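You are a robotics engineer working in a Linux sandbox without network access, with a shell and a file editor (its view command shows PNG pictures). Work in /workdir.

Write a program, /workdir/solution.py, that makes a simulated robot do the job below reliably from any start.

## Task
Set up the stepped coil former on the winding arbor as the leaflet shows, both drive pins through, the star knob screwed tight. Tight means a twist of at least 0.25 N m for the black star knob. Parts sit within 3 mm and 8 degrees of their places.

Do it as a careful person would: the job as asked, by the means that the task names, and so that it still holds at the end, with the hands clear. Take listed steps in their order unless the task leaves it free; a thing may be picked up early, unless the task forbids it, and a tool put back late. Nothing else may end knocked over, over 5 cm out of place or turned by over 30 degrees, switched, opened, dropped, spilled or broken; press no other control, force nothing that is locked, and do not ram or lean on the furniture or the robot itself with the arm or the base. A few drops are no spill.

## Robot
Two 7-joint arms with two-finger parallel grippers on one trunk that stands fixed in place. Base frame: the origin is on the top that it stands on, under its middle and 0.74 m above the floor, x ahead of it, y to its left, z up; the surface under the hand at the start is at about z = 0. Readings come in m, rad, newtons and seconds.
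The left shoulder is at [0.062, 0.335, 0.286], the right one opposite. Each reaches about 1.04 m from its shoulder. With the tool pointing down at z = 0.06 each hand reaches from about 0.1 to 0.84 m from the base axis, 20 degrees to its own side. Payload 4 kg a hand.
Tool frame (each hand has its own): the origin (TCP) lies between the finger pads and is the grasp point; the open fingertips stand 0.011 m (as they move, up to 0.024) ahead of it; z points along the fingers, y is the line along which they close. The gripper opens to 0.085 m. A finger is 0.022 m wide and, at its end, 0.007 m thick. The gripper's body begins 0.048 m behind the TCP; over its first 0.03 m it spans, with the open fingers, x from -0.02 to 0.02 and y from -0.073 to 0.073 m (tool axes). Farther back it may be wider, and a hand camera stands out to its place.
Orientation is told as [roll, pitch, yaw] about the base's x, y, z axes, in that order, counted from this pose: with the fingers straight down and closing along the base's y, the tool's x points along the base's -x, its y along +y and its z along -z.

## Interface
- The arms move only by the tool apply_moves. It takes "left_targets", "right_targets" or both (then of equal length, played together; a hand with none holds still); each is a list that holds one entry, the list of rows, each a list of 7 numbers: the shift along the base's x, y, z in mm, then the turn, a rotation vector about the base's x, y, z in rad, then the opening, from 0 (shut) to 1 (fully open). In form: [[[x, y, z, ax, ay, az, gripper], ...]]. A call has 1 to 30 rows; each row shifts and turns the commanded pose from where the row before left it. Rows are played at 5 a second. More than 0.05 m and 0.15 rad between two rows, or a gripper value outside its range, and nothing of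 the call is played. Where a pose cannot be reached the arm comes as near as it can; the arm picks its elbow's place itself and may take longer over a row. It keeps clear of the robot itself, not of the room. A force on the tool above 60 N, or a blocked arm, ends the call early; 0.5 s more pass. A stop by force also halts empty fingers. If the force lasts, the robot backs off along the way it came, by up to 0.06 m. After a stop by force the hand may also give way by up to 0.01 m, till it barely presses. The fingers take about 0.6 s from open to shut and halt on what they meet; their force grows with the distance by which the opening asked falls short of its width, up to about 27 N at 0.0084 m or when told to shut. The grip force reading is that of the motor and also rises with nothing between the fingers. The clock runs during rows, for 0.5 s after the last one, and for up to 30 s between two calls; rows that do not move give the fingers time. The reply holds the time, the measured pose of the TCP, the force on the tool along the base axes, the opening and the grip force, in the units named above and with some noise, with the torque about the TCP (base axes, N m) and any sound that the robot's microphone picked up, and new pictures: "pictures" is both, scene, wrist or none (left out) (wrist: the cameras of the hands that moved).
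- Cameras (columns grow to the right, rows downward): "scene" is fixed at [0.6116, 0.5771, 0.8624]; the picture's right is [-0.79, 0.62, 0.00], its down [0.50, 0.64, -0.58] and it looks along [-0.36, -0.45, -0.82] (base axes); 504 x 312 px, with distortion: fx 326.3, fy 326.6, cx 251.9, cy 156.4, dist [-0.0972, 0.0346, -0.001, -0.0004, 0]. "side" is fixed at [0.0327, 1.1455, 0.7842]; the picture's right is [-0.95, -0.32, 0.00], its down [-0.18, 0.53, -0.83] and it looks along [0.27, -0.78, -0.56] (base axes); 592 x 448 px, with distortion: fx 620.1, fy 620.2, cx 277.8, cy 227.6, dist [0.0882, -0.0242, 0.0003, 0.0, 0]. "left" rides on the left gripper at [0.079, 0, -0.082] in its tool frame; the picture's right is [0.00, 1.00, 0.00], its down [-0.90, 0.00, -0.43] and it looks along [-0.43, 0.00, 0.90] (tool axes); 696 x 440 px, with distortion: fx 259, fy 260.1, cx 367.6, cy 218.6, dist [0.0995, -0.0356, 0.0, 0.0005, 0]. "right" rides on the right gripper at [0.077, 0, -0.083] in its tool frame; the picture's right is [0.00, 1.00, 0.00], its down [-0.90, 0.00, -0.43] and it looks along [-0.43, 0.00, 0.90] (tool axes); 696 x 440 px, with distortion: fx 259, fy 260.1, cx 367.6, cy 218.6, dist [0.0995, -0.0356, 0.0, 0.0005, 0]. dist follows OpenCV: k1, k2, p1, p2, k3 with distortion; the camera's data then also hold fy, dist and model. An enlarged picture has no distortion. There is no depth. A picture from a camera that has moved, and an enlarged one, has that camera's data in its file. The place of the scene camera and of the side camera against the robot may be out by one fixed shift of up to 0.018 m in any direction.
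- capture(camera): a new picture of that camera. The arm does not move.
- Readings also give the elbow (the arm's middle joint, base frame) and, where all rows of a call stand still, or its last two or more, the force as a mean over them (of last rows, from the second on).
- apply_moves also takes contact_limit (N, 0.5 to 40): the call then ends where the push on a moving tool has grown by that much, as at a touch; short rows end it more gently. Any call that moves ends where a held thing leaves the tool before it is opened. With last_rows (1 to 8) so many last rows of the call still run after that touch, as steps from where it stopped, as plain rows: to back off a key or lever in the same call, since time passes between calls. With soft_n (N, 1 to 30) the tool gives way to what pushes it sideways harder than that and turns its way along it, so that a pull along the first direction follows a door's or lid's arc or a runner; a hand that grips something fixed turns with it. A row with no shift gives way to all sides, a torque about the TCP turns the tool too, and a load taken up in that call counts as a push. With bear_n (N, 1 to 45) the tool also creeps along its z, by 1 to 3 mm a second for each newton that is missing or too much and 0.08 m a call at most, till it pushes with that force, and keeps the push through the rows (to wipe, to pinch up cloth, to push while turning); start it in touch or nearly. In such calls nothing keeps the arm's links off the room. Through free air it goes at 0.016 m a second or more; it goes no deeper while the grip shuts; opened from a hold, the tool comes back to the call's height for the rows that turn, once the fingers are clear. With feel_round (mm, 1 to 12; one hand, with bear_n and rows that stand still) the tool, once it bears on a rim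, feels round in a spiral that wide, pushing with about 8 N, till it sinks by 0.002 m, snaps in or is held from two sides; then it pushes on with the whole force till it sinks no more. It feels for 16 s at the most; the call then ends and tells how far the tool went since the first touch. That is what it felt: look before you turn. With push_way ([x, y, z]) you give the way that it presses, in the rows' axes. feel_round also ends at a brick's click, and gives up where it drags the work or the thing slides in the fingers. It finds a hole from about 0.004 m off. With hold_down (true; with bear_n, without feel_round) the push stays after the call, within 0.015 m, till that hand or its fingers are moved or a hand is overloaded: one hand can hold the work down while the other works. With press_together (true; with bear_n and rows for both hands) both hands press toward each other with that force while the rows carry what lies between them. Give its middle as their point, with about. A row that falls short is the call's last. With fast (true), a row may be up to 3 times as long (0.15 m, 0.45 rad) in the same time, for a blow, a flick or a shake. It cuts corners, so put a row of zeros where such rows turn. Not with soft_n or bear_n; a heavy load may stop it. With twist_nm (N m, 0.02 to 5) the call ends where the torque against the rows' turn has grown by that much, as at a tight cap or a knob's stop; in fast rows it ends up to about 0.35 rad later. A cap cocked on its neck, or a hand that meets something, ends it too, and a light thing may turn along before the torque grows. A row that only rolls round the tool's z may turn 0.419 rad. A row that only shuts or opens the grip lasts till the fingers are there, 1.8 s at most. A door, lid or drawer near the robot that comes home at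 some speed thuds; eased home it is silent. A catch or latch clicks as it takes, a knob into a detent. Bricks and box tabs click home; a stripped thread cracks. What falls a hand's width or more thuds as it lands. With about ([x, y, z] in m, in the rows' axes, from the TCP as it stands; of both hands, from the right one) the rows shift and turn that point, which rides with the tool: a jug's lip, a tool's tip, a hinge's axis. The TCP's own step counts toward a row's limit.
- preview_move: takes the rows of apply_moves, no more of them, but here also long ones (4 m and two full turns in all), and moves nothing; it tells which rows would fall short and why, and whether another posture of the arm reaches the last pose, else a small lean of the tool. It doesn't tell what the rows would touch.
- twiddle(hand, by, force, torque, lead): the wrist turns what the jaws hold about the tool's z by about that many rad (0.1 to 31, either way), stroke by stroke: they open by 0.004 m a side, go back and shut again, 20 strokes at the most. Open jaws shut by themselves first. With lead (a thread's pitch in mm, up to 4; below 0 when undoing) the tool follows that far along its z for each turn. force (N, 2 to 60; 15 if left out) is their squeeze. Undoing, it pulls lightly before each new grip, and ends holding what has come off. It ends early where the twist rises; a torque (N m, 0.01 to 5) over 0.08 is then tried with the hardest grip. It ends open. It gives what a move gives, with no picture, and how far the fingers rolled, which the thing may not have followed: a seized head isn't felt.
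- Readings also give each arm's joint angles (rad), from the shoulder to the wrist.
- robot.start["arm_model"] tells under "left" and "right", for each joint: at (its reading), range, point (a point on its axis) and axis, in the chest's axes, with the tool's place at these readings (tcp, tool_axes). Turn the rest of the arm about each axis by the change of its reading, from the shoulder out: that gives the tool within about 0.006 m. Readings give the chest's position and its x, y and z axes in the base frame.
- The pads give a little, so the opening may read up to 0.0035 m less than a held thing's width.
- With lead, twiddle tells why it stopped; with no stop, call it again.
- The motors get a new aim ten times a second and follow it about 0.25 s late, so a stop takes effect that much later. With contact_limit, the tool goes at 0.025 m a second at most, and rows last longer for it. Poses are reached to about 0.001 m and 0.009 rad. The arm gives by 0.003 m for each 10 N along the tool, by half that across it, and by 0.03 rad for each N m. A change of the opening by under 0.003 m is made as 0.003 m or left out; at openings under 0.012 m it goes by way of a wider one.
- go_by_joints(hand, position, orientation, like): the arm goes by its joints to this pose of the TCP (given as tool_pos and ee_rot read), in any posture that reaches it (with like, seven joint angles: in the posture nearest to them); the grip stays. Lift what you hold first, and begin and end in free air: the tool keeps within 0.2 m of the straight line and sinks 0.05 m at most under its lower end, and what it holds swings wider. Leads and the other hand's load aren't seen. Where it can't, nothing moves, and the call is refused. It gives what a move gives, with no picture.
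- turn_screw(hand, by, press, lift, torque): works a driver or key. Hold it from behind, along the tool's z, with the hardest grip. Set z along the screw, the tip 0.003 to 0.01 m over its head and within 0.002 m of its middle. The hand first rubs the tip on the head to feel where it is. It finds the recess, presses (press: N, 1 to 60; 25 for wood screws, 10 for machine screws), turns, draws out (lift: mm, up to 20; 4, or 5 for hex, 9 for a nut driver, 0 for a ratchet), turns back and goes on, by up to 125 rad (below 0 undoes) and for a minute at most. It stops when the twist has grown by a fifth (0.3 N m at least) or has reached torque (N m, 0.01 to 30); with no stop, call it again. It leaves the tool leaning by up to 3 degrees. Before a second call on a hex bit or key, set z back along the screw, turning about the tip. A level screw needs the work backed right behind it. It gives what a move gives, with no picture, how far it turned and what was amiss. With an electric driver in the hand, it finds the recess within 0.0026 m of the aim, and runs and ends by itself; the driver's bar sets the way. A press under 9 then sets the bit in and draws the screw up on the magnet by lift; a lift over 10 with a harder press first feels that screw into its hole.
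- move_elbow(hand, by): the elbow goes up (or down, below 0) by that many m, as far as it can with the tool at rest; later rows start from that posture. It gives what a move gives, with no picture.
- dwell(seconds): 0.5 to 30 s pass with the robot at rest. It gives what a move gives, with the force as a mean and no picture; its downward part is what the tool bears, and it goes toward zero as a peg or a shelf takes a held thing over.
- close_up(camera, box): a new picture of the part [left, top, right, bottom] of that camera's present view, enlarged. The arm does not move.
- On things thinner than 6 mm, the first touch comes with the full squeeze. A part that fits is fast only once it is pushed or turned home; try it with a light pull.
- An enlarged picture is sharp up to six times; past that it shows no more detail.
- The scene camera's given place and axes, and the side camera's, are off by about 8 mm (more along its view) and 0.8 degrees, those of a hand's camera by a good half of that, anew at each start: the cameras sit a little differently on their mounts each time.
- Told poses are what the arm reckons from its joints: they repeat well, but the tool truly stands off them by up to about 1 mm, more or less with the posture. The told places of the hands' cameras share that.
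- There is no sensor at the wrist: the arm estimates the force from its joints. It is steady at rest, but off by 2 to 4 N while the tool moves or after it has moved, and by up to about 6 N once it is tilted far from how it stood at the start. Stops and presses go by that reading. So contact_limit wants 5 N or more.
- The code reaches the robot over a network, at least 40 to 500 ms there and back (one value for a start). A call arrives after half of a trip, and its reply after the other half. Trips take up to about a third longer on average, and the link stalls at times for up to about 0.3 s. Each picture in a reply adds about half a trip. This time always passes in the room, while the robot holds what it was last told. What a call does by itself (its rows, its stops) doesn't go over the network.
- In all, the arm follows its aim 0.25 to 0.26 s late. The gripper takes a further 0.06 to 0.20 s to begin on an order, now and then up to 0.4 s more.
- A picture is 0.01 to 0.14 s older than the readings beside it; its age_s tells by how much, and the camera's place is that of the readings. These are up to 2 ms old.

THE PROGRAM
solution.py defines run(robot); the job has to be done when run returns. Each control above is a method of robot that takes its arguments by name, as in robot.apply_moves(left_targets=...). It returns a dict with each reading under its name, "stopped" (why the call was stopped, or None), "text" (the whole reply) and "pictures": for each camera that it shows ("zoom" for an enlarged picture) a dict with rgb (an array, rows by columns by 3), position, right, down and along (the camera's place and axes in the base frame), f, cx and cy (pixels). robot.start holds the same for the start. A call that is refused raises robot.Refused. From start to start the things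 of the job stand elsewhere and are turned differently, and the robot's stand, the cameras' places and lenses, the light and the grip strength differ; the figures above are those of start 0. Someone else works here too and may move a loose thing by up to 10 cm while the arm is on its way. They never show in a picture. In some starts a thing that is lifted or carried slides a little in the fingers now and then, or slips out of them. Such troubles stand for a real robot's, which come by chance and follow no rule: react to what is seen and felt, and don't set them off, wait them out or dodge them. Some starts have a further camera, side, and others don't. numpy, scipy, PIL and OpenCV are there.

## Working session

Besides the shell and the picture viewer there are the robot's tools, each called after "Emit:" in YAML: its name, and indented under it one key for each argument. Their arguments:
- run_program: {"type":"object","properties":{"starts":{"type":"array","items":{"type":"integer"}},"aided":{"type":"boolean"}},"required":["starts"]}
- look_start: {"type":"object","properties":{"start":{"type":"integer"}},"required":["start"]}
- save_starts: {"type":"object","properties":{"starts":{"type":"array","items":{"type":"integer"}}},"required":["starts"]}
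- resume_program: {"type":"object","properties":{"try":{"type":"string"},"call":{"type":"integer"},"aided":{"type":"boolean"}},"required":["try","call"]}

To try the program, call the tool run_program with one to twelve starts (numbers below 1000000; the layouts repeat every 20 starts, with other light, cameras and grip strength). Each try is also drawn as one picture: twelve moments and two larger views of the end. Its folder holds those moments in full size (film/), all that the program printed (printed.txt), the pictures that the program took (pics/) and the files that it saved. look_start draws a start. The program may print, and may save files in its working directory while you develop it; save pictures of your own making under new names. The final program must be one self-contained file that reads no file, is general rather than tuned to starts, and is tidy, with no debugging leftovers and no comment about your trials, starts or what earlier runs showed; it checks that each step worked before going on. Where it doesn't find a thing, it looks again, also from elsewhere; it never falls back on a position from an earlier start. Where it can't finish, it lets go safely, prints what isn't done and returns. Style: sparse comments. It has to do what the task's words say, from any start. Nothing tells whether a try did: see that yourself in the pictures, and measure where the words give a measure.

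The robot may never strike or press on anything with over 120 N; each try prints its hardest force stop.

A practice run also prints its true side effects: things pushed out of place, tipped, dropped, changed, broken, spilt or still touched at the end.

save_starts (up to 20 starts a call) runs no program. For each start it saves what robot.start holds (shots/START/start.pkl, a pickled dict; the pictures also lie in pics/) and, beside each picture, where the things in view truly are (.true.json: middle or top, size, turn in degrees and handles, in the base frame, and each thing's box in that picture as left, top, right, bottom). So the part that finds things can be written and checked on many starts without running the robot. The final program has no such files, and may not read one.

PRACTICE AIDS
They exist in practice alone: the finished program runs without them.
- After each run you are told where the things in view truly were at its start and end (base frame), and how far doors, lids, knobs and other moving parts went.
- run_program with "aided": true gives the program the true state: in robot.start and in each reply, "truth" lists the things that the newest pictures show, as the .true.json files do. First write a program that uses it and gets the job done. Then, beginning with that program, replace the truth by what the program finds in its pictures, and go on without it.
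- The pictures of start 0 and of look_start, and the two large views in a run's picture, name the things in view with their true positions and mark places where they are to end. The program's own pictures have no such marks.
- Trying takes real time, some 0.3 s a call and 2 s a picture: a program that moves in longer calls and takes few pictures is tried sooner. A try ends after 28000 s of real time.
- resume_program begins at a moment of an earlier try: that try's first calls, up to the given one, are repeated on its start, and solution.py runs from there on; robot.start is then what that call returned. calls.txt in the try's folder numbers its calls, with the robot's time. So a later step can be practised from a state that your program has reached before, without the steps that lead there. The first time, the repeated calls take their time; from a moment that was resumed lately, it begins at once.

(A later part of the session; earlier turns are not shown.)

```bash
cd /workdir && cat src/d_bench.py
```

```text
# ---------------------------------------------------------------- what lies where

LOOSE = list(dict.fromkeys(STACK)) + [PIN, COLLAR, KNOB]
RIBS, PIN_FOOT, LYING_PIN = 0.016, 0.004, 1.51
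LEVELS = {'plate': (RIBS, 0.0), 'pin': (PIN_FOOT,)}
LEAFLET_SLOPE = np.radians(63)
WHOLE_BENCH = np.array([0.31, -0.05]), (0.36, 0.62)
BOARD = [Solid(np.eye(4), 0.28, 0.17, 0.008)] + [Solid(shift(x), 0.008, 0.16, RIBS) for x in (-0.1, -0.044, 0.044, 0.1)]
SLOTS = [shift(x, y, RIBS) for x in (0.072, -0.072) for y in (0.045, -0.045)]
HOLDER = [Solid(np.eye(4), 0.092, 0.032, 0.04), Solid(np.eye(4), 0.128, 0.026, 0.006)]
ROBOT = [rod(0.06, -0.33, 0, 0.33, 0.05), rod(0.06, 0.33, 0, 0.33, 0.05), rod(0, 0, 0, 0.05, 0.048),
         rod(0, 0, 0, 0.09, 0.038), Solid(shift(-0.02, 0, 0.08), 0.19, 0.06, 0.03),
         bar((0.015, 0, 0.1), (-0.12, 0, 0.7), 0.05, 0.05)]


class Thing:
    """examined: its whole pose was found from two sides, as it may not stand upright."""

    def __init__(self, kind, pose, score=1.0, examined=False):
        self.kind, self.pose, self.score, self.examined = kind, pose, score, examined

    @property
    def place(self):
        return apply(self.pose, self.kind.middle)

    def shown_in(self, view, solids=()):
        """Whether the view has a clear sight of the place, and the thing's colour is there."""
        core = apply(self.pose, self.kind.core)
        return COLOUR[self.kind.family](*np.median(view.colours(core), 0)) and view.shows(core, solids).mean() > 0.7

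    def overlaps(self, other):
        if self.kind is not other.kind and (self.examined or other.examined):
            return False
        return np.linalg.norm((self.place - other.place)[:2]) < 0.35 * (self.kind.width + other.kind.width)


def nearest_level(kind, pose):
    return min(LEVELS.get(kind.family, ()) + (0.0,), key=lambda z: abs(z - pose[2, 3]))


def measure(view, kind, pose, solids, reach=1.6 * MM):
    """Refines the pose of an upright thing; a plate or block may also lie a little askew."""
    spin = 0.08 if kind.period else 0
    if kind in STACK:
        pose, share = fit([view], kind, pose, (3 * MM, 3 * MM, 4 * MM, 0.05, 0.05, spin), solids, reach)
        level = nearest_level(kind, pose)
        if abs(level - pose[2, 3]) > 0.002 + 0.012 * np.linalg.norm(pose[:3, 3] - view.eye) or lean_of(pose) > 0.07:
            return pose, 0.9 * share
        pose = flat(*view.along_ray(pose[:3, 3], level), yaw_of(pose))
    return fit([view], kind, pose, (3 * MM, 3 * MM, 0, 0, 0, spin), solids, reach)


def pin_heads(view, place, half):
    return [middle for middle, area in view.blobs(shift(*place), half, 'pin') if 8e-5 < area < 5e-4]


def find(view, kind, centre, half, solids=(), levels=None, step=2 * MM):
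    """All upright things of a kind that a view shows on a patch of the bench."""
    found = []
    for level in levels or LEVELS.get(kind.family, (0.0,)):
        if kind is PIN:
            guesses = [(0.6, flat(*head[:2], level)) for head in pin_heads(view, (*centre[:2], level + PIN.middle[2]), half)]
        else:
            guesses = view.search(kind, flat(*centre[:2], level + kind.height), half, step, count=80)
        for score, pose in guesses:
            if Thing(kind, pose).shown_in(view, solids):
                pose, share = measure(view, kind, pose, solids, 1.5 * step)
                if share > 0.5 and score * share > 0.22:
                    unlikely = kind.family == 'plate' and pose[2, 3] < RIBS / 2
                    found.append(Thing(kind, pose, score * share * (0.75 if unlikely else 1)))
    return found


def would_stay(kind, pose, solids):
    """Whether a thing's middle is over the places where it touches the bench or the solids."""
    skin = apply(pose, kind.skin)
    touching = skin[np.min([skin[:, 2]] + [s.distance(skin) for s in solids], 0) < 0.003] - apply(pose, kind.middle)
    return len(touching) > 0 and (touching @ ring(1, 0, 12)[:, :3].T).max(0).min() > -0.004


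def identify_pin(views, place, solids):
    """A pin's head is where two views' red patches meet; its shaft is where both show a line of its length."""
    lines = np.vstack([segment((x, y, z), (x, y, z + 0.06), 12) for z in (0.005, -0.065) for x, y, *_ in ring(0.0022, 0, 6)])
    weights = np.where(lines[:, 2] > 0, 1, -1.5 * (lines[:, 2] > -0.025)) / len(lines)
    eyes = np.array([view.eye for view in views])
    for spots in itertools.product(*(pin_heads(view, place, (0.045, 0.045)) for view in views)):
        rays = spots - eyes
        ends = eyes + rays * np.linalg.lstsq(rays.T * (1, -1), eyes[1] - eyes[0], rcond=None)[0][:, None]
        head = ends.mean(0)
        if np.linalg.norm(ends[0] - ends[1]) > 0.004 or head[2] < 0.003 or clearance(head[None], solids) < 0:
            continue
        poses = shift(*head) @ np.array(ways_to_lie(PIN))
        scores = sum(view.agreement(lines, poses) @ weights for view in views)
        for points in (poses[:, :3, 3], poses[:, :3] @ (0, 0, 0.03, 1)):
            scores[np.min([points[:, 2]] + [s.distance(points) for s in solids], 0) < -0.003] = 0
        pose = poses[scores.argmax()]
        if head[2] < 0.012 and abs(lean_of(pose) - LYING_PIN) < 0.12:
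            pose = flat(*head[:2], PIN.width / 2, yaw_of(pose @ turn('y', -PI / 2))) @ turn('y', LYING_PIN) @ shift(*-PIN.middle)
        if head[2] > PIN.middle[2] and scores.max() < 0.4:
            upright, share = fit(views, PIN, shift(*head - PIN.middle), (3 * MM, 3 * MM, 3 * MM, 0.03, 0.03, 0), solids)
            if share > 0.65:
                return upright
        if scores.max() > 0.2:
            return pose
    return None


def identify_part(views, kind, place, levels, solids):
    slack, best = (3 * MM, 3 * MM, 3 * MM, 0.1, 0.1, 0.1 if kind.period else 0), (0.0, None)
    for view, other in (views, views[::-1]):
        for pose in view.guesses(kind, place, levels):
            pose = fit([view], kind, pose, slack, solids, 3 * MM, True)[0]
            middle = apply(pose, kind.middle)
            slides = [shift(*view.along_ray(middle, middle[2] + z) - middle) @ pose for z in np.arange(-12, 13) * MM]
            pose = other.best_of(other.edges(kind, pose), np.array(slides))
            for reach in (3 * MM, 1.5 * MM):
                pose, share = fit(views, kind, pose, slack, solids, reach, True)
            possible = apply(pose, kind.skin)[:, 2].min() > -0.003 and clearance(apply(pose, kind.core), solids) > -MM
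            if share > 0.5 and possible and any(Thing(kind, pose).shown_in(v, solids) for v in views):
                coloured = np.mean([v.has(kind.family, apply(pose, kind.core)) for v in views])
                best = max(best, (share + 0.15 * (coloured + would_stay(kind, pose, solids)), pose), key=lambda pair: pair[0])
        if best[0] > 1.08:
            break
    return best[1]


def identify(views, kind, place, levels, solids):
    """The whole pose of a thing that lies any way near a place, from two views; None if it is not there."""
    pose = identify_pin(views, place, solids) if kind is PIN else identify_part(views, kind, place, levels, solids)
    if pose is None:
        return None
    if pose[2, 2] < 0 and kind not in (PIN, KNOB):
        pose = pose @ shift(z=kind.height) @ turn('x', PI)
    if lean_of(pose) < 0.06 and abs(nearest_level(kind, pose) - pose[2, 3]) < 0.002:
        pose = flat(*apply(pose, kind.middle)[:2], nearest_level(kind, pose), yaw_of(pose))
    return Thing(kind, pose, np.inf, True)


def distinct(things):
    kept = []
    for thing in sorted(things, key=lambda t: -t.score):
        if not any(thing.overlaps(other) for other in kept):
            kept.append(thing)
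    return kept


def find_leaflet(views):
    """The leaflet's lower front edge: the pose at which it is white inside its borders and not outside."""
    def border(inset):
        up = np.r_[np.full(20, inset), np.tile(np.linspace(0.02, 0.2, 8), 2)]
        across = np.r_[np.linspace(-0.19, 0.19, 20), np.repeat([inset - 0.21, 0.21 - inset], 8)]
        slope = np.where(up > 0, LEAFLET_SLOPE, 0)
        return np.column_stack([up * np.cos(slope), across, up * np.sin(slope)])

    def white(view, points):
        c = view.colours(points)
        return np.clip(c[..., 0] / 0.4, 0, 1) * (np.abs(c[..., 1:]).max(-1) < 0.18)

    best = 0, 0.55, 0.0, 0.0
    for reach, step, inset in ((np.array([0.2, 0.36, 0.6]), (0.01, 0.02, 0.05), 0.014),
                               (np.array([0.015, 0.03, 0.06]), (0.003, 0.005, 0.012), 0.005)):
        xs, ys, yaws = (np.arange(-r, r, s) + b for r, s, b in zip(reach, step, best[1:]))
        places = np.stack(np.meshgrid(xs, ys, [0]), -1).reshape(-1, 1, 3)
        scored = []
        for yaw in yaws:
            inner, outer = (places + apply(turn('z', yaw), border(i)) for i in (inset, -inset))
            gain = sum((white(v, inner) - white(v, outer)) * v.shows(inner) * v.shows(outer) for v in views).sum(1)
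            scored.append((gain.max(), *places[gain.argmax(), 0, :2], yaw))
        best = max(scored)
    return flat(best[1], best[2], 0, best[3]) if best[0] > 8 else None


class Bench:
    """What the robot knows of the bench: the fixed solids, the loose things and what is on the arbor."""

    def __init__(self, arbor, leaflet):
        x, y = arbor[:2, 3]
        self.arbor, self.things, self.mounted = arbor, [], []
        self.holder, self.board, self.slots, self.board_votes = [], [], [], 1
        self.leaflet = Solid(leaflet @ turn('y', PI / 2 - LEAFLET_SLOPE) @ shift(0.065), 0.14, 0.44, 0.297)
        self.walls = [Solid(shift(x, y - 0.8, -0.1), 3, 0.4, 1.5), Solid(shift(x + 0.6, y, -0.1), 0.4, 3, 1.5)]
        self.reels = [Solid(shift(x + 0.34, y + 0.48 * side), 0.1, 0.19, 0.082) for side in (1, -1)]

    def tall(self):
        return [self.leaflet] + self.walls + ROBOT

    def on_arbor(self):
        return [s for kind, seat in [(ARBOR, np.eye(4))] + self.mounted for s in kind.at(self.arbor @ seat)]

    def screens(self):
        return self.tall() + self.reels + self.holder + self.on_arbor()

    def solids(self, but=None):
        loose = [s for thing in self.things if thing is not but for s in thing.kind.at(thing.pose)]
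        return self.screens() + self.board + loose

    def known(self, kind):
        return [thing for thing in self.things if thing.kind is kind]

    def left_over(self, kind):
        return STACK.count(kind) + {PIN: 2, COLLAR: 1, KNOB: 1}.get(kind, 0) - sum(k is kind for k, _ in self.mounted)

    def levels(self, place, reach):
        """The heights of the bench and of the highest things on which something near this place may lie."""
        tops = [(s, s.pose[2, 3] + s.size[2]) for s in self.solids() if lean_of(s.pose) < 0.1]
        near = {round(top, 3) for s, top in tops if top < 0.105 and s.distance(np.r_[place[:2], top]) < reach}
        return [0.0] + sorted(near)[-2:]

    def suspects(self, view, kind, near):
        """Places that have a kind's colour with nothing known to account for it, the nearest first."""
        others = [(t.kind, t.pose) for t in self.things] + [(k, self.arbor @ seat) for k, seat in self.mounted]
        alike = [s for k, pose in others if k.family == kind.family for s in k.at(pose)]
        if kind.family == 'block':
            alike += self.holder + self.board
        blobs = view.blobs(flat(*WHOLE_BENCH[0], 0.005), WHOLE_BENCH[1], 'black' if kind is KNOB else kind.family,
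                           self.tall() + self.reels + alike)
        places = [middle for middle, area in blobs if area > max(6e-5, 0.08 * kind.length * kind.width)]
        return sorted(places, key=lambda place: np.linalg.norm(place[:2] - near[:2]))

    def update(self, things):
        things = distinct(things)
        self.things = [t for kind in LOOSE for t in [t for t in things if t.kind is kind][:self.left_over(kind)]]

    def notice(self, views, centre, half):
        """Brings the list of loose things up to date from what these views show of a patch."""
        screens, seen = self.screens(), []
        for view, kind in itertools.product(views, filter(self.left_over, LOOSE)):
            for thing in find(view, kind, centre, half, screens):
                thing.score /= np.sqrt(np.linalg.norm(thing.pose[:3, 3] - view.eye))
                seen.append(thing)
        for thing in self.things:
            rim = apply(thing.pose, thing.kind.outline[:, :3])
            inside = np.all(np.abs(thing.place[:2] - centre[:2]) < np.array(half) - 0.005)
            sights = [thing.shown_in(v) for v in views if inside and v.shows(rim, screens).all()]
            thing.score *= 0.5 if sights else 1
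            if thing.examined or all(sights):
                seen.append(thing)
        self.update(seen)
        self.place_stands()

    def refind_arbor(self, view):
        """Finds the arbor after it was moved; its turn shows in what is uppermost on it."""
        for _, pose in view.search(ARBOR, flat(*self.arbor[:2, 3], FLANGE), (0.12, 0.12), MM, [yaw_of(self.arbor)]):
            kind, seat = ([(ARBOR, np.eye(4))] + self.mounted[:len(STACK)])[-1]
            turned = np.array([pose @ turn('z', yaw) for yaw in np.arange(-PI / 2, PI / 2, 0.01)])
            self.arbor = view.best_of(moved_edges(seat, kind.edges), turned)

    def place_stands(self):
        """Puts the pin holder and the board where the parts on them show them to be."""
        pins = [t.pose[:3, 3] for t in self.known(PIN) if not t.examined]
        if len(pins) == 2 and not self.holder and abs(np.linalg.norm(pins[0] - pins[1]) - 0.044) < 0.01:
            pose = flat(*np.mean(pins, 0)[:2], 0, np.arctan2(*(pins[0] - pins[1])[1::-1]))
            self.holder = [s.moved(pose) for s in HOLDER]
        middles = [t.pose @ slot for t in self.things if t.kind.family == 'plate' and t.pose[2, 3] > RIBS / 2 for slot in SLOTS]
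        for middle in middles:
            votes = [m for m in middles if apart(m, middle) < 0.012]
            if len(votes) > self.board_votes:
                pose = flat(*np.mean(votes, 0)[:2, 3], 0, np.angle(sum(np.exp(2j * yaw_of(m)) for m in votes)) / 2)
                self.board, self.slots = [s.moved(pose) for s in BOARD], [pose @ slot for slot in SLOTS]
                self.board_votes = len(votes)
```

```bash
cd /workdir && cat src/e_plan.py; cat dbg.py; cat x_drop.py; cat x_tq2.py; cat res.py; cat lg.sh
```

```text
# ---------------------------------------------------------------- choosing a grip

# How far the fingertips reach past the middle of what they grip, best first.
BITES = {'plate': (0.005, 0.0015, 0.0008), 'block': (0.005, 0.0002), 'collar': (0.005,), 'knob': (0.0095, 0.005),
         'pin': (0.0048,)}
TILTS = (0, 0.12, 0.24, 0.33, 0.42, 0.52, 0.62, 0.7, -0.2, -0.33, -0.45, -0.58, -0.7)
PARK = {'right': flat(0.36, -0.36, 0.48, -PI / 2) @ DOWN, 'left': flat(0.28, 0.58, 0.45, PI / 2) @ DOWN}
DROPS = np.array([0.5, 1.5, 3, 4.5, 6, 8, 10, 13, 16, 20, 25, 30, 37, 45]) * MM
CARRY, RETREAT, FINGER = 0.21, 0.035, 0.022


def pinch(tilt, bite, width):
    """The tool's pose at which the pads, tilted about y, reach bite under the origin and are centred on it."""
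    slope, depth, side = max(np.tan(abs(tilt)), 1e-6), max(bite, 0.002), 1 if tilt > 0 else -1
    across = min(depth / slope, FINGER / np.cos(tilt) - depth * slope) - depth * slope
    return shift(side * across / 2, 0, -bite) @ turn('y', tilt) @ shift(-side * FINGER / 2) @ DOWN @ shift(z=-tip_reach(width))


def slant(tool):
    """The tool's lean from straight down; it counts double where the camera is underneath."""
    return lean_of(tool @ DOWN) * (2 if tool[2, 0] < -0.05 else 1)


def aloft(pose, kind=None):
    return at_height(pose, CARRY + 0.07 * (kind is PIN))


class Grip:
    """A way to hold a thing. In the thing's frame, once that is turned by spin, tool is the tool's pose
    and out the way in which the hand comes and goes. mounts: it may also serve on the arbor.
    sink: how much deeper a shallow grip is aimed, so that the fingertips bear on what is under them."""

    def __init__(self, arm, kind, spin, hold, tilt, bite, width, gaps, mounts):
        self.arm, self.kind, self.spin, self.width, self.gaps = arm, kind, spin, width, gaps
        self.tool, self.out, self.opening = hold @ pinch(tilt, bite, width), hold[:3, 2], None
        self.sink = 0.0012 if bite < 0.004 else 0.0
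        self.mounts = mounts and lean_of(self.tool @ DOWN) < {PIN: 1.1, KNOB: 0.03}.get(kind, 0.72)

    def on(self, pose, back=0.0):
        return pose @ turn('z', self.spin) @ shift(*back * self.out) @ self.tool

    def load(self):
        """Points on the held thing, in the tool's frame."""
        return apply(inv(self.tool), self.kind.skin)

    def resting(self, lean):
        """The pose in which to let go on the bench: as near to the thing's rest as this lean of the tool allows."""
        rests = [turn('y', LYING_PIN), turn('y', -LYING_PIN)] if self.kind is PIN else [np.eye(4)]
        pose = min(rests, key=lambda rest: slant(rest @ self.tool))
        tool = pose @ self.tool
        axis = np.cross(tool[:3, 2] - 0.05 * tool[:3, 0], (0, 0, -1)) + 1e-9
        pose = nudge(np.r_[0, 0, 0, axis / np.linalg.norm(axis) * max(0, lean_of(tool @ DOWN) - lean)]) @ pose
        pose = shift(*-apply(pose, (0, 0, self.kind.height / 2))) @ pose
        foot = apply(pose, self.kind.skin)[:, 2].min()
        hand = apply(pose @ self.tool, np.vstack([gripper_points(self.width + gap) for gap in (0, 0.012)]))[:, 2].min()
        return shift(z=max(0.0005 - foot, 0.0015 - hand)) @ pose if foot - hand < 0.005 else None


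def holds(kind, up):
    """Where the pads may close on a thing, given the vertical in its frame. Each is a cost and a Grip's last
    arguments; y of the hold is the closing line."""
    def level(hold):
        x, _, z = up @ hold[:3, :3]
        return hold @ turn('y', np.arctan2(x, z))

    gaps, offsets = (0.02, 0.012, 0.007), [0]
    if kind in STACK:
        end = kind.length / 2 - kind.solids[0].corner + 0.004
        offsets += [0.007, -0.007, 0.015, -0.015, end, -end]
    for x, tilt in itertools.product(offsets, TILTS):
        middle, cost = shift(x, 0, kind.middle[2]), 15 * abs(x) + 600 * x * x
        if abs(up[1]) < 0.6:
            for rank, bite in enumerate(BITES[kind.family]):
                yield cost + 0.2 * rank, (level(middle), tilt, bite, kind.width, gaps, abs(x) < 0.016)
        if kind in STACK and abs(up[2]) < 0.7:
            for roll in (PI / 2, -PI / 2):
                yield cost, (level(middle @ turn('x', roll)), tilt, 0.013 - kind.width / 2, kind.height, gaps, False)
    if kind is PIN and abs(up[2]) < 0.9:
        for z, tilt in itertools.product((0.055, 0.047, 0.038, 0.029, 0.02), TILTS):
            yield 0.6 - 2 * z, (level(shift(z=z)), tilt, 0.002, 0.006, gaps, False)
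    # One fingertip's corner in the square hole, the other finger on a long side.
    for side, tilt in itertools.product((1, -1), TILTS):
        bite = min((HOLE - 0.002) * abs(np.sin(2 * tilt)) / 2, kind.height - 0.0012)
        if kind in STACK and bite > 0.003 and up[2] > 0.6:
            hold = shift(0, side * (kind.width + HOLE) / 4, kind.height)
            yield 2 - 300 * bite, (hold, tilt, bite, (kind.width - HOLE) / 2, (0.0055,), False)


class Planner:
    def __init__(self, arms, bench):
        self.arms, self.bench, self.shunned = arms, bench, []

    def shuns(self, arm, pose):
        return any(arm is a and np.abs(pose - other).max() < 0.05 for a, other in self.shunned)

    def strain(self, arm, pose, kind):
        """How awkward it is to come down to a pose; inf where the arm cannot."""
        low, high = arm.posture(pose), arm.posture(aloft(pose, kind))
        if low is None or high is None or max(abs(high[5]), abs(low[5])) > 1.95:
            return np.inf
        spin = max(abs(high[6]), abs(high[6] + 0.4 * wrap(low[6] - high[6], PI)))
        if spin > 2.8:
            return np.inf
        across = max(0, arm.side * pose[1, 3])
        return 0.05 * spin + max(0, spin - 2.3) + 2 * max(0, low[3] - 2.42) + max(0, 1.0 - low[3]) + across

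    def crowding(self, arm, pose, openings, solids):
        """How tight it is round the hand and arm at a pose and above it; inf where they would touch something."""
        points, posture = apply(pose, np.vstack([gripper_points(o) for o in openings])), arm.posture(pose)
        if posture is None or points[:, 2].min() < 0.0005 or clearance(points[::9], solids, 0.002) < 0.0015:
            return np.inf
        idle = PARK['left' if arm.name == 'right' else 'right']
        joints = arm.forward(posture)[1]
        links = np.linspace(joints[:-1], joints[1:], 4).reshape(-1, 3)
        swept = np.vstack([points] + [points[k::3] + (0, 0, z) for k, z in enumerate((0.012, 0.03, 0.06))])
        room = min(clearance(swept, solids, 0.01),
                   clearance(points, self.bench.tall() + [rod(*idle[:2, 3], idle[2, 3] - 0.03, 1, 0.11)], 0.02) - 0.008,
                   clearance(links, self.bench.walls + [self.bench.leaflet], 0.08) - 0.06)
        return np.inf if room < 0.0015 else 90 * max(0, 0.009 - room)

    def placing(self, grip, ways, solids, backs=(0.0,)):
        """The best of several (cost, pose) ways to put a held thing somewhere, with the arm's cost added.
        backs: how far the hand is also to draw back along its fingers."""
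        best = np.inf, None
        for cost, way in cheapest(ways):
            cost += self.strain(grip.arm, way @ grip.tool, grip.kind)
            for back in backs:
                if cost < best[0]:
                    pose = shift(z=0.005) @ way @ grip.tool @ shift(z=-back)
                    cost += self.crowding(grip.arm, pose, [grip.width + 0.012], solids)
            best = cheapest([best, (cost, way)])[0]
        return best

    def drop(self, grip, goal):
        """How far over its goal a thing has to be let go, for the hand to stay clear of the arbor and the stack."""
        points = apply(goal @ grip.tool, np.vstack([gripper_points(grip.width + gap) for gap in (0, 0.012)]))
        points = points[np.argsort(points[:, 2])[:max(1, np.sum(points[:, 2] < TIP + 0.004))]]
        solids = [rod(0, 0, 0.108, TIP + MM, 0.0065).moved(self.bench.arbor)] + self.bench.on_arbor()
        return next((z for z in DROPS if all(s.distance(points + (0, 0, z)).min() > MM for s in solids)), np.inf)

    def mounting(self, grip, goal, thing=None, near=None):
        """The cost of bringing a held thing to its seat, and the best way round for it there.
        near: a pose of the tool from which it is not to turn much."""
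        ways = []
        for yaw in np.arange(0, 6.2, PI / 6 if grip.kind is PIN else PI):
            way = goal @ turn('z', yaw)
            cost = 0.3 * (abs(np.sin(yaw)) > 0.1) + (0 if near is None else min(1, angle_between(near, way @ grip.tool)))
            ways.append((cost + 50 * self.drop(grip, way), way))
        return self.placing(grip, ways, [s for s in self.bench.solids(thing) if apart(s.pose, self.bench.arbor) > 0.03])

    def grips(self, thing):
        kind, up = thing.kind, thing.pose[2, :3]
        spins = np.arange(0, 6.2, kind.period or PI / 6)
        if kind not in STACK and 0.1 < lean_of(thing.pose) < PI - 0.1:
            spins = np.arctan2(up[1], up[0]) + np.array([0, PI])
        for spin in spins:
            for arm, (cost, hold) in itertools.product(self.arms, holds(kind, up @ turn('z', spin)[:3, :3])):
                grip = Grip(arm, kind, spin, *hold)
                pose = grip.on(thing.pose)
                if not self.shuns(arm, pose):
                    yield cost + (slant(pose) + slant(grip.tool)) / 2 + max(0, lean_of(grip.tool @ DOWN) - 0.65), grip

    def choose(self, thing, goal=None, near=None):
        """The best grip on a thing that nothing overhangs; with a goal, one that also serves there.
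        near: an arm that is at hand."""
        solids, options, best, at_goal = self.bench.solids(thing), [], (np.inf, None), {}
        depths = [clearance(apply(shift(z=z) @ thing.pose, thing.kind.skin), solids, 0) for z in (0, 0.008, 0.016, 0.03)]
        if thing.examined and min(depths) < depths[0] - 0.002:
            return None
        for cost, grip in self.grips(thing):
            if near:
                cost += 0.3 * min(1, angle_between(near.pose, grip.on(thing.pose))) + 0.5 * (grip.arm is not near)
            if goal is None or grip.mounts:
                options.append((cost, grip))
        for cost, grip in cheapest(options):
            if cost >= best[0]:
                break
            pose, key = grip.on(thing.pose), (grip.arm.name, *grip.tool.round(4).ravel())
            cost += self.strain(grip.arm, pose, grip.kind)
            for gap in grip.gaps:
                total = cost + 30 * (0.02 - gap)
                if total + at_goal.get(key, 0) < best[0]:
                    total += self.crowding(grip.arm, pose, [grip.width, grip.width + gap], solids)
                    if goal is not None and total < best[0] and key not in at_goal:
                        at_goal[key] = self.mounting(grip, goal, thing)[0]
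                    if total + at_goal.get(key, 0) < best[0]:
                        best, grip.opening = (total + at_goal.get(key, 0), grip), grip.width + gap
        return best[1]

    def slides(self, thing, solids):
        """Straight ways along which a thing can slide. Each is a cost, the places behind it for a fingertip, and a shift."""
        skin = np.vstack([s.skin(0.004) for s in thing.kind.at(thing.pose)])
        deepest = min(0, clearance(skin, solids)) - 0.0015
        for heading in np.arange(0, 6.2, PI / 12):
            line = flat(*thing.place[:2], 0, heading)
            behind = apply(inv(line), skin)
            behind = behind[np.abs(behind[:, 1]) < FINGER / 2]
            rear = behind[:, 0].min()
            foot = behind[behind[:, 0] < rear + 0.004, 2].min()
            tips = [line @ shift(rear - 0.015, 0, z) for z in {0.0015, max(0.0015, foot - 0.003), max(0, foot) + 0.0018}]
            for far in np.arange(0.015, 0.14, 0.015):
                moved = skin + far * line[:3, 0]
                x, y, _ = moved.mean(0)
                if clearance(moved, solids, 0.002) < deepest or x < min(0.12, thing.place[0]) or abs(y) > max(0.5, abs(thing.place[1])):
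                    break
                shadow = moved[::3] * (1, 1, 0) + (0, 0, 0.004)
                room = np.min([np.full(len(shadow), 0.04)] + [s.distance(shadow) for s in solids], 0)
                yield 3 * far + 30 * (0.08 - room.min() - room.mean()), tips, shift(*(far + 0.007) * line[:3, 0])

    def shove(self, thing):
        """A way to push a thing out into the open with shut fingers: an arm, and its first and last pose."""
        solids, options, best, at_start = self.bench.solids(thing), [], (np.inf, None), {}
        for cost, tips, step in self.slides(thing, solids):
            for tip, arm, yaw, tilt in itertools.product(tips, self.arms, (PI / 2, -PI / 2), (0, 0.24, 0.5, 0.7, -0.3, -0.6)):
                start = tip @ turn('z', yaw) @ pinch(tilt, 0, 0)
                options.append((cost + slant(start) / 2 + 20 * tip[2, 3], arm, start, step))
        for cost, arm, start, step in cheapest(options):
            if cost >= best[0]:
                break
            key = (arm.name, *start.round(4).ravel())
            if key not in at_start:
                at_start[key] = np.inf if self.shuns(arm, start) else self.strain(arm, start, None)
                if at_start[key] < np.inf:
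                    at_start[key] += self.crowding(arm, start, [0], self.bench.solids())
            cost += at_start[key]
            for part in (1, 0.5, 0.25, 0.75):
                if cost < best[0]:
                    pose = shift(*part * step[:3, 3]) @ start
                    cost += (self.strain(arm, pose, None) + self.crowding(arm, pose, [0], solids)) / 4
            best = cheapest([best, (cost, (arm, start, step @ start))])[0]
        return best[1]

    def free_spot(self, grip, goal):
        """A clear place and pose in which the arm can set down what it holds, so that it is easy to take again."""
        bench, kind, spots = self.bench, grip.kind, []
        solids, shoulder = bench.solids(), SHOULDER[:2] * (1, grip.arm.side)
        for x, y in itertools.product(np.arange(0.16, 0.52, 0.03), np.arange(-0.45, 0.46, 0.03)):
            spot, reach = shift(x, y), np.linalg.norm((x, y) - shoulder)
            room = clearance(np.array([[x, y, 0.004]]), solids, 0.11)
            if 0.29 < reach < 0.55 and room > kind.span / 2 + 0.012:
                spots.append((0.1 * abs(reach - 0.38) + 0.1 * apart(spot, bench.arbor) - room, spot, PI / 4))
        if kind.family == 'plate':
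            spots += [(-1, slot, PI) for slot in bench.slots
                      if clearance(apply(slot @ shift(z=0.004), kind.skin), solids) > 0.003]
        rests = [rest for rest in map(grip.resting, (1.2, 0.95, 0.75)) if rest is not None]
        for limit, rest, (_, spot, step) in itertools.product((0.6, np.inf), rests, cheapest(spots)[:30]):
            ways = [spot @ turn('z', yaw) @ rest for yaw in np.arange(0, 6.2, step)]
            cost, way = self.placing(grip, [(0.2 * abs(way[0, 0]), way) for way in ways], solids, (0.0, RETREAT))
            if cost < limit and (kind is not PIN or limit > 1 or self.choose(Thing(PIN, way), goal)):
                return way
        return None


# ==== debug hooks
import time as _time, pickle as _pickle, sys as _sys
np.set_printoptions(precision=1, suppress=True, linewidth=200)
_LOG = open('log.txt', 'w'); _S = {'n': 0, 'truth': [], 't': 0, 'calls': 0, 'views': {}}
def _log(*a): print(f"[{_S['calls']}|{_S['t']:.0f}]", *a, file=_LOG, flush=True)
_print = print
def print(*a, **k):
    _print(*a, **k)
    if 'file' not in k: _log('PRINT', *a)
def _p(T): return f"{T[:3,3]*1e3} y{np.degrees(yaw_of(T)):.1f} l{np.degrees(lean_of(T)):.1f}"
class _Rob:
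    def __init__(s, r): s.r = r; s.start = r.start; s.Refused = r.Refused
    def __getattr__(s, n):
        f = getattr(s.r, n)
        def g(**k):
            _S['calls'] += 1
            try: r = f(**k)
            except s.r.Refused as e: _log('REFUSED', n, e); raise
            _S['t'] = r.get('t', _S['t'])
            if r.get('truth'): _S['truth'] = r['truth']
            snd = [l for l in r['text'].split('\n') if 'sound' in l or 'heard' in l or 'short' in l or 'reach' in l and 'every row' not in l]
            if r.get('stopped') or snd: _log('  call', n, r.get('stopped'), snd)
            if k.get('feel_round'): _log('  feel', r['text'].split('chest axes')[1][55:].replace('\n', ' | '))
            if n == 'twiddle': _log('  twiddle', r.get('fingers rolled'), r.get('strokes'), np.array(r[k['hand']+'_tool_pos'])*1e3, r[k['hand']+'_joint angles'], r[k['hand']+'_force'])
            return r
        return g
_look = Arm.look
def _l(s, *a):
    v = _look(s, *a); _S['n'] += 1; v.n = _S['n']; v.by = _sys._getframe(1).f_code.co_name
    v.name = f"v{v.n:03d}_{v.by}"
    _pickle.dump(dict(pic={**v.lens, 'rgb': cv2.imencode('.png', v.lens['rgb'])[1]}, fix=s.fix, tool=v.tool, opening=float(s.width), grey=s.grey, hand=s.name, truth=_S['truth'],
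                      hold=s.hold and (s.hold.kind.name, s.hold.tool)), open(v.name + '.pkl', 'wb'))
    _log('  look', v.name, s.name)
    return v
Arm.look = _l
_fit = fit
def fit(views, kind, pose, slack, others=(), reach=1.6*MM, whole=False):
    p, q = _fit(views, kind, pose, slack, others, reach, whole)
    who = [_sys._getframe(i).f_code.co_name for i in (1, 2)]
    if 'find' not in who and 'identify' not in who:
        d = inv(pose) @ p
        _log('    fit', who[0], kind.name, f'{q:.2f}', 'd', d[:3, 3]*1e3, np.degrees(rotvec(d)), '->', _p(p), _err(kind, p))
        _ov(views[0], kind, p, others, whole)
    return p, q
def _err(kind, p):
    ts = [t for t in _S['truth'] if kind.name.split()[-1] in t['name'] and kind.name.split()[0] in t['name']]
    if not ts: return ''
    c = apply(p, (0, 0, {'arbor': .0575}.get(kind.family, kind.height/2)))
    t = min(ts, key=lambda t: np.linalg.norm(c - t['centre'])); return f"err {(c - t['centre'])*1e3} {wrap(np.degrees(yaw_of(p)) - t['yaw'], 180):.1f} tilt {t.get('tilt')}"
def _ov(s, kind, p, others, whole):
    im = s.rgb.astype(np.uint8)[:, :, ::-1].copy(); E = moved_edges(p, s.edges(kind, p, whole)); E = E[s.shows(E[:, :3], kind.at(p) + list(others))]
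    if len(E):
        for u in s.project(E[:, :3]): cv2.circle(im, tuple(np.round(u*16).astype(int).tolist()), 16, (0, 255, 0), -1, cv2.LINE_AA, 4)
    cv2.imwrite(s.name + '.jpg', im)
_identify = identify
def identify(views, kind, place, levels, solids):
    t0 = _time.process_time(); r = _identify(views, kind, place, levels, solids)
    _log('identify', kind.name, place*1e3, levels, [v.name for v in views], r and (_p(r.pose), _err(kind, r.pose)), f'cpu {_time.process_time()-t0:.1f}')
    if r:
        for v in views: _ov(v, kind, r.pose, solids, True)
    return r
def _g(g):
    T = g.tool; t = lean_of(T@DOWN)*(1 if T[2,0] >= -1e-6 else -1); tip = apply(T, (0, 0, tip_reach(g.width)))
    return f"{g.arm.name} spin {g.spin:.1f} tilt {t:.2f} tip {tip*1e3} w {g.width*1e3:.1f} gap {(g.opening-g.width)*1e3:.0f} mounts {g.mounts}"
def _wrap(cls, name, show):
    f = getattr(cls, name)
    def g(s, *a, **k):
        t0 = _time.process_time(); r = f(s, *a, **k); _log(name, show(s, a, r), f'cpu {_time.process_time()-t0:.1f}'); return r
    setattr(cls, name, g)
_wrap(Job, 'plan', lambda s, a, r: f"{r[0].kind.name} {_p(r[0].pose)} {_g(r[1])}")
_wrap(Bench, 'suspects', lambda s, a, r: f"{a[1].name} {[p*1e3 for p in r]}")
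_wrap(Planner, 'free_spot', lambda s, a, r: r is not None and _p(r))
_wrap(Workplace, 'locate', lambda s, a, r: f"{a[0].name} {a[1]*1e3}")
_wrap(Bench, 'notice', lambda s, a, r: ' '.join(f"{t.kind.name[0]}{t.kind.family[:2]}({t.pose[0,3]*1e3:.0f},{t.pose[1,3]*1e3:.0f},{t.pose[2,3]*1e3:.0f}|{t.score:.1f})" for t in s.things))
_wrap(Workplace, 'calibrate', lambda s, a, r: f"{a[0].name} {_p(r)} fix {a[0].fix[:3,3]*1e3} {rotvec(a[0].fix)*1e3}")
_wrap(Arm, 'creep', lambda s, a, r: f"{s.name} off {(s.pose-a[-1][0])[:3,3]*1e3} F {s.force} {s.stopped}")
_wrap(Job, 'is_seated', lambda s, a, r: f"{a[1].name} {r}")
_run = run
def run(robot): _run(_Rob(robot))
import io as _io, base64 as _b64, zlib as _zl
_KINDS = {k.name: k for k in LOOSE + [ARBOR]}
def _dump(job):
    st = dict(arms=[dict(model=a.model, chest=a.chest, mount=a.mount, fix=a.fix, grey=a.grey, lens={**a.lens, 'rgb': np.zeros(a.lens['rgb'].shape, np.uint8)}) for a in job.arms],
              bench={k: v for k, v in vars(job.bench).items() if k not in ('things', 'mounted')},
              things=[(t.kind.name, t.pose, t.score, t.examined) for t in job.bench.things], mounted=[(k.name, s) for k, s in job.bench.mounted])
    def enc(v): return ('S', v.pose, v.size, v.corner) if isinstance(v, Solid) else [enc(x) for x in v] if isinstance(v, list) else v
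    st['bench'] = {k: enc(v) for k, v in st['bench'].items()}
    open(f"state{_S['calls']:04d}.z", 'wb').write(_zl.compress(_pickle.dumps(st)))
def _restore(robot, blob):
    st = _pickle.loads(_zl.decompress(_b64.b64decode(blob)))
    def dec(v): return Solid(v[1], *v[2], v[3]) if isinstance(v, tuple) and v[0] == 'S' else [dec(x) for x in v] if isinstance(v, list) else v
    r = robot.r.dwell(seconds=0.5); a0 = st['arms']
    robot.start = {**r, 'arm_model': {'right': a0[0]['model'], 'left': a0[1]['model']}, 'chest position': a0[0]['chest'], 'pictures': {'right': a0[0]['lens'], 'left': a0[1]['lens']}}
    def survey(job):
        for a, d in zip(job.arms, a0): vars(a).update(d)
        job.bench = Bench(st['bench']['arbor'], np.eye(4)); vars(job.bench).update({k: dec(v) for k, v in st['bench'].items()})
        job.bench.things = [Thing(_KINDS[t[0]], *t[1:]) for t in st['things']]; job.bench.mounted = [(_KINDS[n], s) for n, s in st['mounted']]
        if 'board_votes' not in st['bench']: job.bench.place_stands()
        if not job.bench.slots and job.bench.board: job.bench.slots = [job.bench.board[0].pose @ s for s in SLOTS]
        job.planner = Planner(job.arms, job.bench)
    Job.survey = survey
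_inst, _rec = Job.install, Job.locate
def _i(s, *a): _dump(s); _log('STEP', a[0].name); return _inst(s, *a)
def _r(s, *a): _dump(s); return _rec(s, *a)
Job.install, Job.locate = _i, _r
def run(robot):
    robot = _Rob(robot)
    if '_RESUME' in globals(): _S['calls'] = _RESUME[0] + 1; _restore(robot, _RESUME[1])
    try: globals().get('_test', _run)(robot)
    except SystemExit: pass
_wrap(Planner, 'shove', lambda s, a, r: r and f"{r[0].name} {_p(r[1])} by {(r[2]-r[1])[:3,3]*1e3}")
_grip, _arrive = Arm.grip, Arm.check_arrival
def _gr(s, o):
    _grip(s, o)
    if o == 0: _log('  shut', s.name, f'{s.width*1e3:.1f}', s.pose[:3, 3] * 1e3, s.force, s.stopped)
def _ar(s, target):
    try: _arrive(s, target)
    except Trouble: _log('  SHORT', (s.pose - target)[:3, 3] * 1e3, f'{angle_between(s.pose, target):.3f}', _p(target), s.joints.round(2).tolist(), s.posture(target), s.text[:200].replace('\n', ' | ')); raise
Arm.grip, Arm.check_arrival = _gr, _ar
_D = dict(p=0.9, n=1, steps=range(11), w=[.3, .4, .15, .15], seed=0, when=None, count={}, rng=None)
_lift0, _move0, _swing0 = Job.lift, Arm.move, Arm.swing
def _lift(s, arm, thing):
    _lift0(s, arm, thing); k = len(s.bench.mounted); _D['when'] = None
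    if _D['rng'] is None: _D['rng'] = np.random.default_rng(int(abs(s.bench.arbor[:2, 3].sum() + thing.pose[0, 3]) * 1e7) + _D['seed'])
    if k in _D['steps'] and _D['count'].get(k, 0) < _D['n'] and arm.hold.mounts and _D['rng'].random() < _D['p']:
        _D['count'][k] = _D['count'].get(k, 0) + 1; _D['when'] = int(_D['rng'].choice(4, p=_D['w'])); _D['phase'] = _D['when']
def _maybe(s, target, joints):
    if not s.hold or _D['when'] is None: return
    _D['when'] -= 1
    if _D['when'] >= 0: return
    _D['when'] = None; f = _D['rng'].random(); start = s.pose
    if joints: mid = s.forward(s.joints + f * (s.posture(target) - s.joints))[0]; _swing0(s, mid)
    else: _move0(s, shift(*(target - start)[:3, 3] * f) @ start)
    d = (target - start)[:3, 3]; d = d / np.linalg.norm(d) * (25 if joints else 8 if d[2] > -0.01 else 0); name = s.hold.kind.name
    _log('DROP', name, 'phase', _D['phase'], f'{f:.2f}', s.pose[:3, 3] * 1e3)
    o = (s.hold.width + 0.006) / OPEN; s.hold = None
    s.play([[*d.tolist(), 0, 0, 0, 0]] + [[*d.tolist(), 0, 0, 0, o]] * 2 + [[0] * 6 + [o]] * 4)
    s.opening = o * OPEN
    raise Trouble(f'TEST drop of the {name}', s.pose[:3, 3])
def _mv(s, target, *a, **k): _maybe(s, target, False); return _move0(s, target, *a, **k)
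def _sw(s, target, *a, **k): _maybe(s, target, True); return _swing0(s, target, *a, **k)
Job.lift, Arm.move, Arm.swing = _lift, _mv, _sw
def _test(robot):
    job = Job(robot); job.survey(); b = job.bench; b.mounted = list(STEPS[:10]); b.things = []
    a = job.arms[0]
    def knob():
        v = a.look(apply(b.arbor, (0, 0, .12)), .05)
        return [t['yaw'] for t in _S['truth'] if 'knob' in t['name'] or 'arbor' in t['name']]
    def roll(x, n=1, **k):
        r = robot.apply_moves(right_targets=[[[0, 0, 0, 0, 0, -x, a.opening / OPEN]] * n + [[0] * 6 + [a.opening / OPEN]]], pictures='none', **k); a.read(r); return r['right_wrist_torque'][2]
    job.travel(a, flat(*b.arbor[:2, 3], .21, -1.57) @ DOWN); a.grip(OPEN); print('before', knob(), [t for t in _S['truth'] if 'knob' in t['name']])
    th = Thing(KNOB, flat(*b.arbor[:2, 3], KNOB_SEAT), np.inf, True); v = a.look(th.place, .05)
    th.pose = v.best_of(KNOB.edges, np.array([th.pose @ turn('z', x) for x in np.arange(0, 1.05, .02)])); b.things = [th]
    g = min((c for c in job.planner.grips(th) if c[1].arm is a and c[1].mounts), key=lambda c: c[0] + angle_between(c[1].on(th.pose), a.pose))[1]; g.opening = g.width + .02
    a.move(aloft(g.on(th.pose)))
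    print('rest', [robot.dwell(seconds=.5)['right_wrist_torque'][2] for _ in range(10)])
    print('roll+', [roll(.015) for _ in range(16)]); print('roll-', [roll(-.015) for _ in range(16)])
    for tq in (.04, .08, .15, .25):
        roll(.02, 20, twist_nm=tq); print('free twist', tq, a.stopped); a.move(aloft(g.on(th.pose)))
    job.take(th, g); a.hold = None
    print('gripped', knob(), [robot.dwell(seconds=.5)['right_wrist_torque'][2] for _ in range(6)])
    roll(-.04, 25); print('undone', knob(), f'{np.degrees(yaw_of(a.pose)):.1f}')
    for i in range(18):
        rec = [roll(.0087) for _ in range(8)]; k = knob()
        print(f'{np.degrees(yaw_of(a.pose)):.1f}', k, f'{np.mean(rec):.2f} +- {np.std(rec)/2.7:.2f}', a.width, a.force)
        if abs(k[1] + 90) > 3: break
    a.grip(.06); job.let_go(a); print('after', knob())
import sys,glob,base64,os
# usage: res.py run call [extra.py]  : builds solution.py resuming from the last state at or before call
os.system('sh /workdir/build.sh'); run,call=sys.argv[1],int(sys.argv[2])
f=max(f for f in glob.glob(f'/workdir/runs/{run}/state*.z') if int(f[-6:-2])<=call); print(f)
with open('/workdir/solution.py','a') as o:
    o.write(f"\n_RESUME=({call},{base64.b64encode(open(f,'rb').read())!r})\n")
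    for x in sys.argv[3:]: o.write(open(x).read() if x.endswith('.py') else x+'\n')
#!/bin/sh
# lg.sh run [from to] : the recovery story of a run
grep -a "PRINT\|DROP\|identify\|REFUSED\|free_spot\|  call \|${4:-zzzz}" /workdir/runs/$1/log.txt | awk -F'[[|]' -v a=${2:-0} -v b=${3:-99999} '$2>=a && $2<=b' | sed 's/; the commanded pose.*\(\[.*\]\)$/ \1/; s/ cpu [0-9.]*$//; s/_examine//g; s/PRINT //; s/  */ /g' | cut -c1-210
```

```bash
cd /workdir && for r in 027_start100 027_start107 026_start43 025_start45; do echo $r; grep -a "twiddle" runs/$r/log.txt | tail -5 | cut -c1-260; done; cat x_tq.py; cat runs/031_start100/printed.txt | cut -c1-300 | head -40
```

```text
027_start100
[422|888]   twiddle 3.002 2 [319.9  89.6 132.6] [0.23, 0.449, -0.674, 2.056, 0.394, 0.757, 1.122] [1.4, 2.2, 0.8]
[424|910]   call twiddle the twist at the wrist rose to the torque asked for []
[424|910]   twiddle 1.606 3 [320.   90.2 131.7] [0.644, 0.356, -0.112, 2.086, 0.047, 0.684, -0.635] [0.7, 2.9, -0.2]
[426|926]   call twiddle the twist at the wrist rose to the torque asked for []
[426|926]   twiddle 0.192 2 [320.4  90.2 132.2] [0.735, 0.356, 0.005, 2.077, -0.021, 0.7, -1.026] [-0.2, 1.9, 1.2]
027_start107
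[426|842]   twiddle 3.002 2 [320.8 -10.5 131.3] [0.967, 0.468, 0.12, 1.881, -0.08, 0.803, -1.379] [0.4, -1.3, -1.0]
[428|863]   call twiddle the twist at the wrist rose to the torque asked for []
[428|863]   twiddle 1.588 3 [319.9 -10.1 131.5] [0.541, 0.522, -0.483, 1.868, 0.314, 0.833, 0.497] [-0.4, -1.2, -0.1]
[430|879]   call twiddle the twist at the wrist rose to the torque asked for []
[430|879]   twiddle 0.297 2 [319.8  -9.5 132.2] [0.49, 0.545, -0.569, 1.857, 0.377, 0.859, 0.754] [-0.4, -0.5, -0.3]
026_start43
[691|1470]   twiddle 3.002 2 [ 318.6 -110.8  131.2] [0.658, 0.752, -0.651, 1.515, 0.49, 1.044, 1.138] [1.4, -0.9, 0.4]
[693|1492]   call twiddle the twist at the wrist rose to the torque asked for []
[693|1492]   twiddle 1.588 3 [ 319.5 -110.3  131.6] [0.993, 0.649, -0.061, 1.534, 0.037, 0.958, -0.763] [-0.7, -1.5, 0.2]
[695|1510]   call twiddle the twist at the wrist rose to the torque asked for []
[695|1510]   twiddle 0.681 2 [ 320.6 -111.1  131.7] [0.944, 0.658, -0.14, 1.524, 0.093, 0.967, -0.522] [0.4, -1.1, 0.3]
025_start45
[714|1645]   twiddle 3.002 2 [ 370.  -109.3  133.4] [0.747, 0.394, 0.175, 2.007, -0.105, 0.731, -1.358] [-0.1, -0.9, 1.0]
[716|1667]   call twiddle the twist at the wrist rose to the torque asked for []
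[716|1667]   twiddle 1.606 3 [ 370.  -109.7  133.4] [0.307, 0.431, -0.405, 1.995, 0.244, 0.742, 0.508] [-0.4, -1.6, 0.3]
[718|1683]   call twiddle the twist at the wrist rose to the torque asked for []
[718|1683]   twiddle 0.279 2 [ 370.  -110.   133.7] [0.237, 0.452, -0.506, 1.986, 0.311, 0.763, 0.813] [0.4, 0.0, 1.1]
def _test(robot):
    job = Job(robot); job.survey(); b = job.bench; b.mounted = list(STEPS[:10]); b.things = []
    a = job.arms[0]
    def knob():
        v = a.look(apply(b.arbor, (0, 0, .12)), .05)
        return [t['yaw'] for t in _S['truth'] if 'knob' in t['name'] or 'arbor' in t['name']]
    job.travel(a, flat(*b.arbor[:2, 3], .21, -1.57) @ DOWN); a.grip(OPEN); print('before', knob())
    th = Thing(KNOB, flat(*b.arbor[:2, 3], KNOB_SEAT), np.inf, True); v = a.look(th.place, .05)
    th.pose = v.best_of(KNOB.edges, np.array([th.pose @ turn('z', x) for x in np.arange(0, 1.05, .02)])); b.things = [th]
    g = min((c for c in job.planner.grips(th) if c[1].arm is a and c[1].mounts), key=lambda c: c[0] + angle_between(c[1].on(th.pose), a.pose))[1]; g.opening = g.width + .02
    a.move(aloft(g.on(th.pose)))
    r = robot.dwell(seconds=1); print('free', r['right_wrist_torque'])
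    job.take(th, g); a.hold = None
    r = robot.dwell(seconds=1); print('gripped', knob(), r['right_wrist_torque'], r['right_grip_width'], r['right_grip_force'])
    rec = []
    for i in range(_N):
        r = robot.apply_moves(right_targets=[[[0, 0, 0, 0, 0, -_ST, 0]] + [[0] * 7] * 2], pictures='none'); a.read(r)
        k = knob() if i % 4 == 3 else None; rec.append(r['right_wrist_torque'][2])
        if k: print(i, f'{np.degrees(yaw_of(a.pose)):.1f}', k, rec[-4:], f'{np.mean(rec[-4:]):.2f}', r['right_grip_width'])
        if k and abs(k[1] + 90) > 3: break
    a.grip(.06); job.let_go(a); print('after', knob())
_N, _ST = 100, .015
[(2.0, [0.32, 0.09, 0.112]), (-90.0, [0.32, 0.09, 0.058])]
0.2 the twist at the wrist rose to the torque asked for ingers rolled: 0.017 | strokes: 2 | stopped: the twist at the wrist rose to the torque asked for [(-12.0, [0.32, 0.09, 0.112]), (-90.0, [0.32, 0.09, 0.058])]
0.26 the twist at the wrist rose to the torque asked for ingers rolled: 0.017 | strokes: 2 | stopped: the twist at the wrist rose to the torque asked for [(-14.0, [0.32, 0.09, 0.112]), (-90.0, [0.32, 0.09, 0.058])]
0.3 the twist at the wrist rose to the torque asked for ingers rolled: 0.017 | strokes: 2 | stopped: the twist at the wrist rose to the torque asked for [(-21.0, [0.32, 0.09, 0.112]), (-90.0, [0.32, 0.09, 0.058])]
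0.34 the twist at the wrist rose to the torque asked for ingers rolled: 0.105 | strokes: 2 | stopped: the twist at the wrist rose to the torque asked for [(-21.0, [0.32, 0.09, 0.112]), (-90.0, [0.32, 0.09, 0.058])]
```

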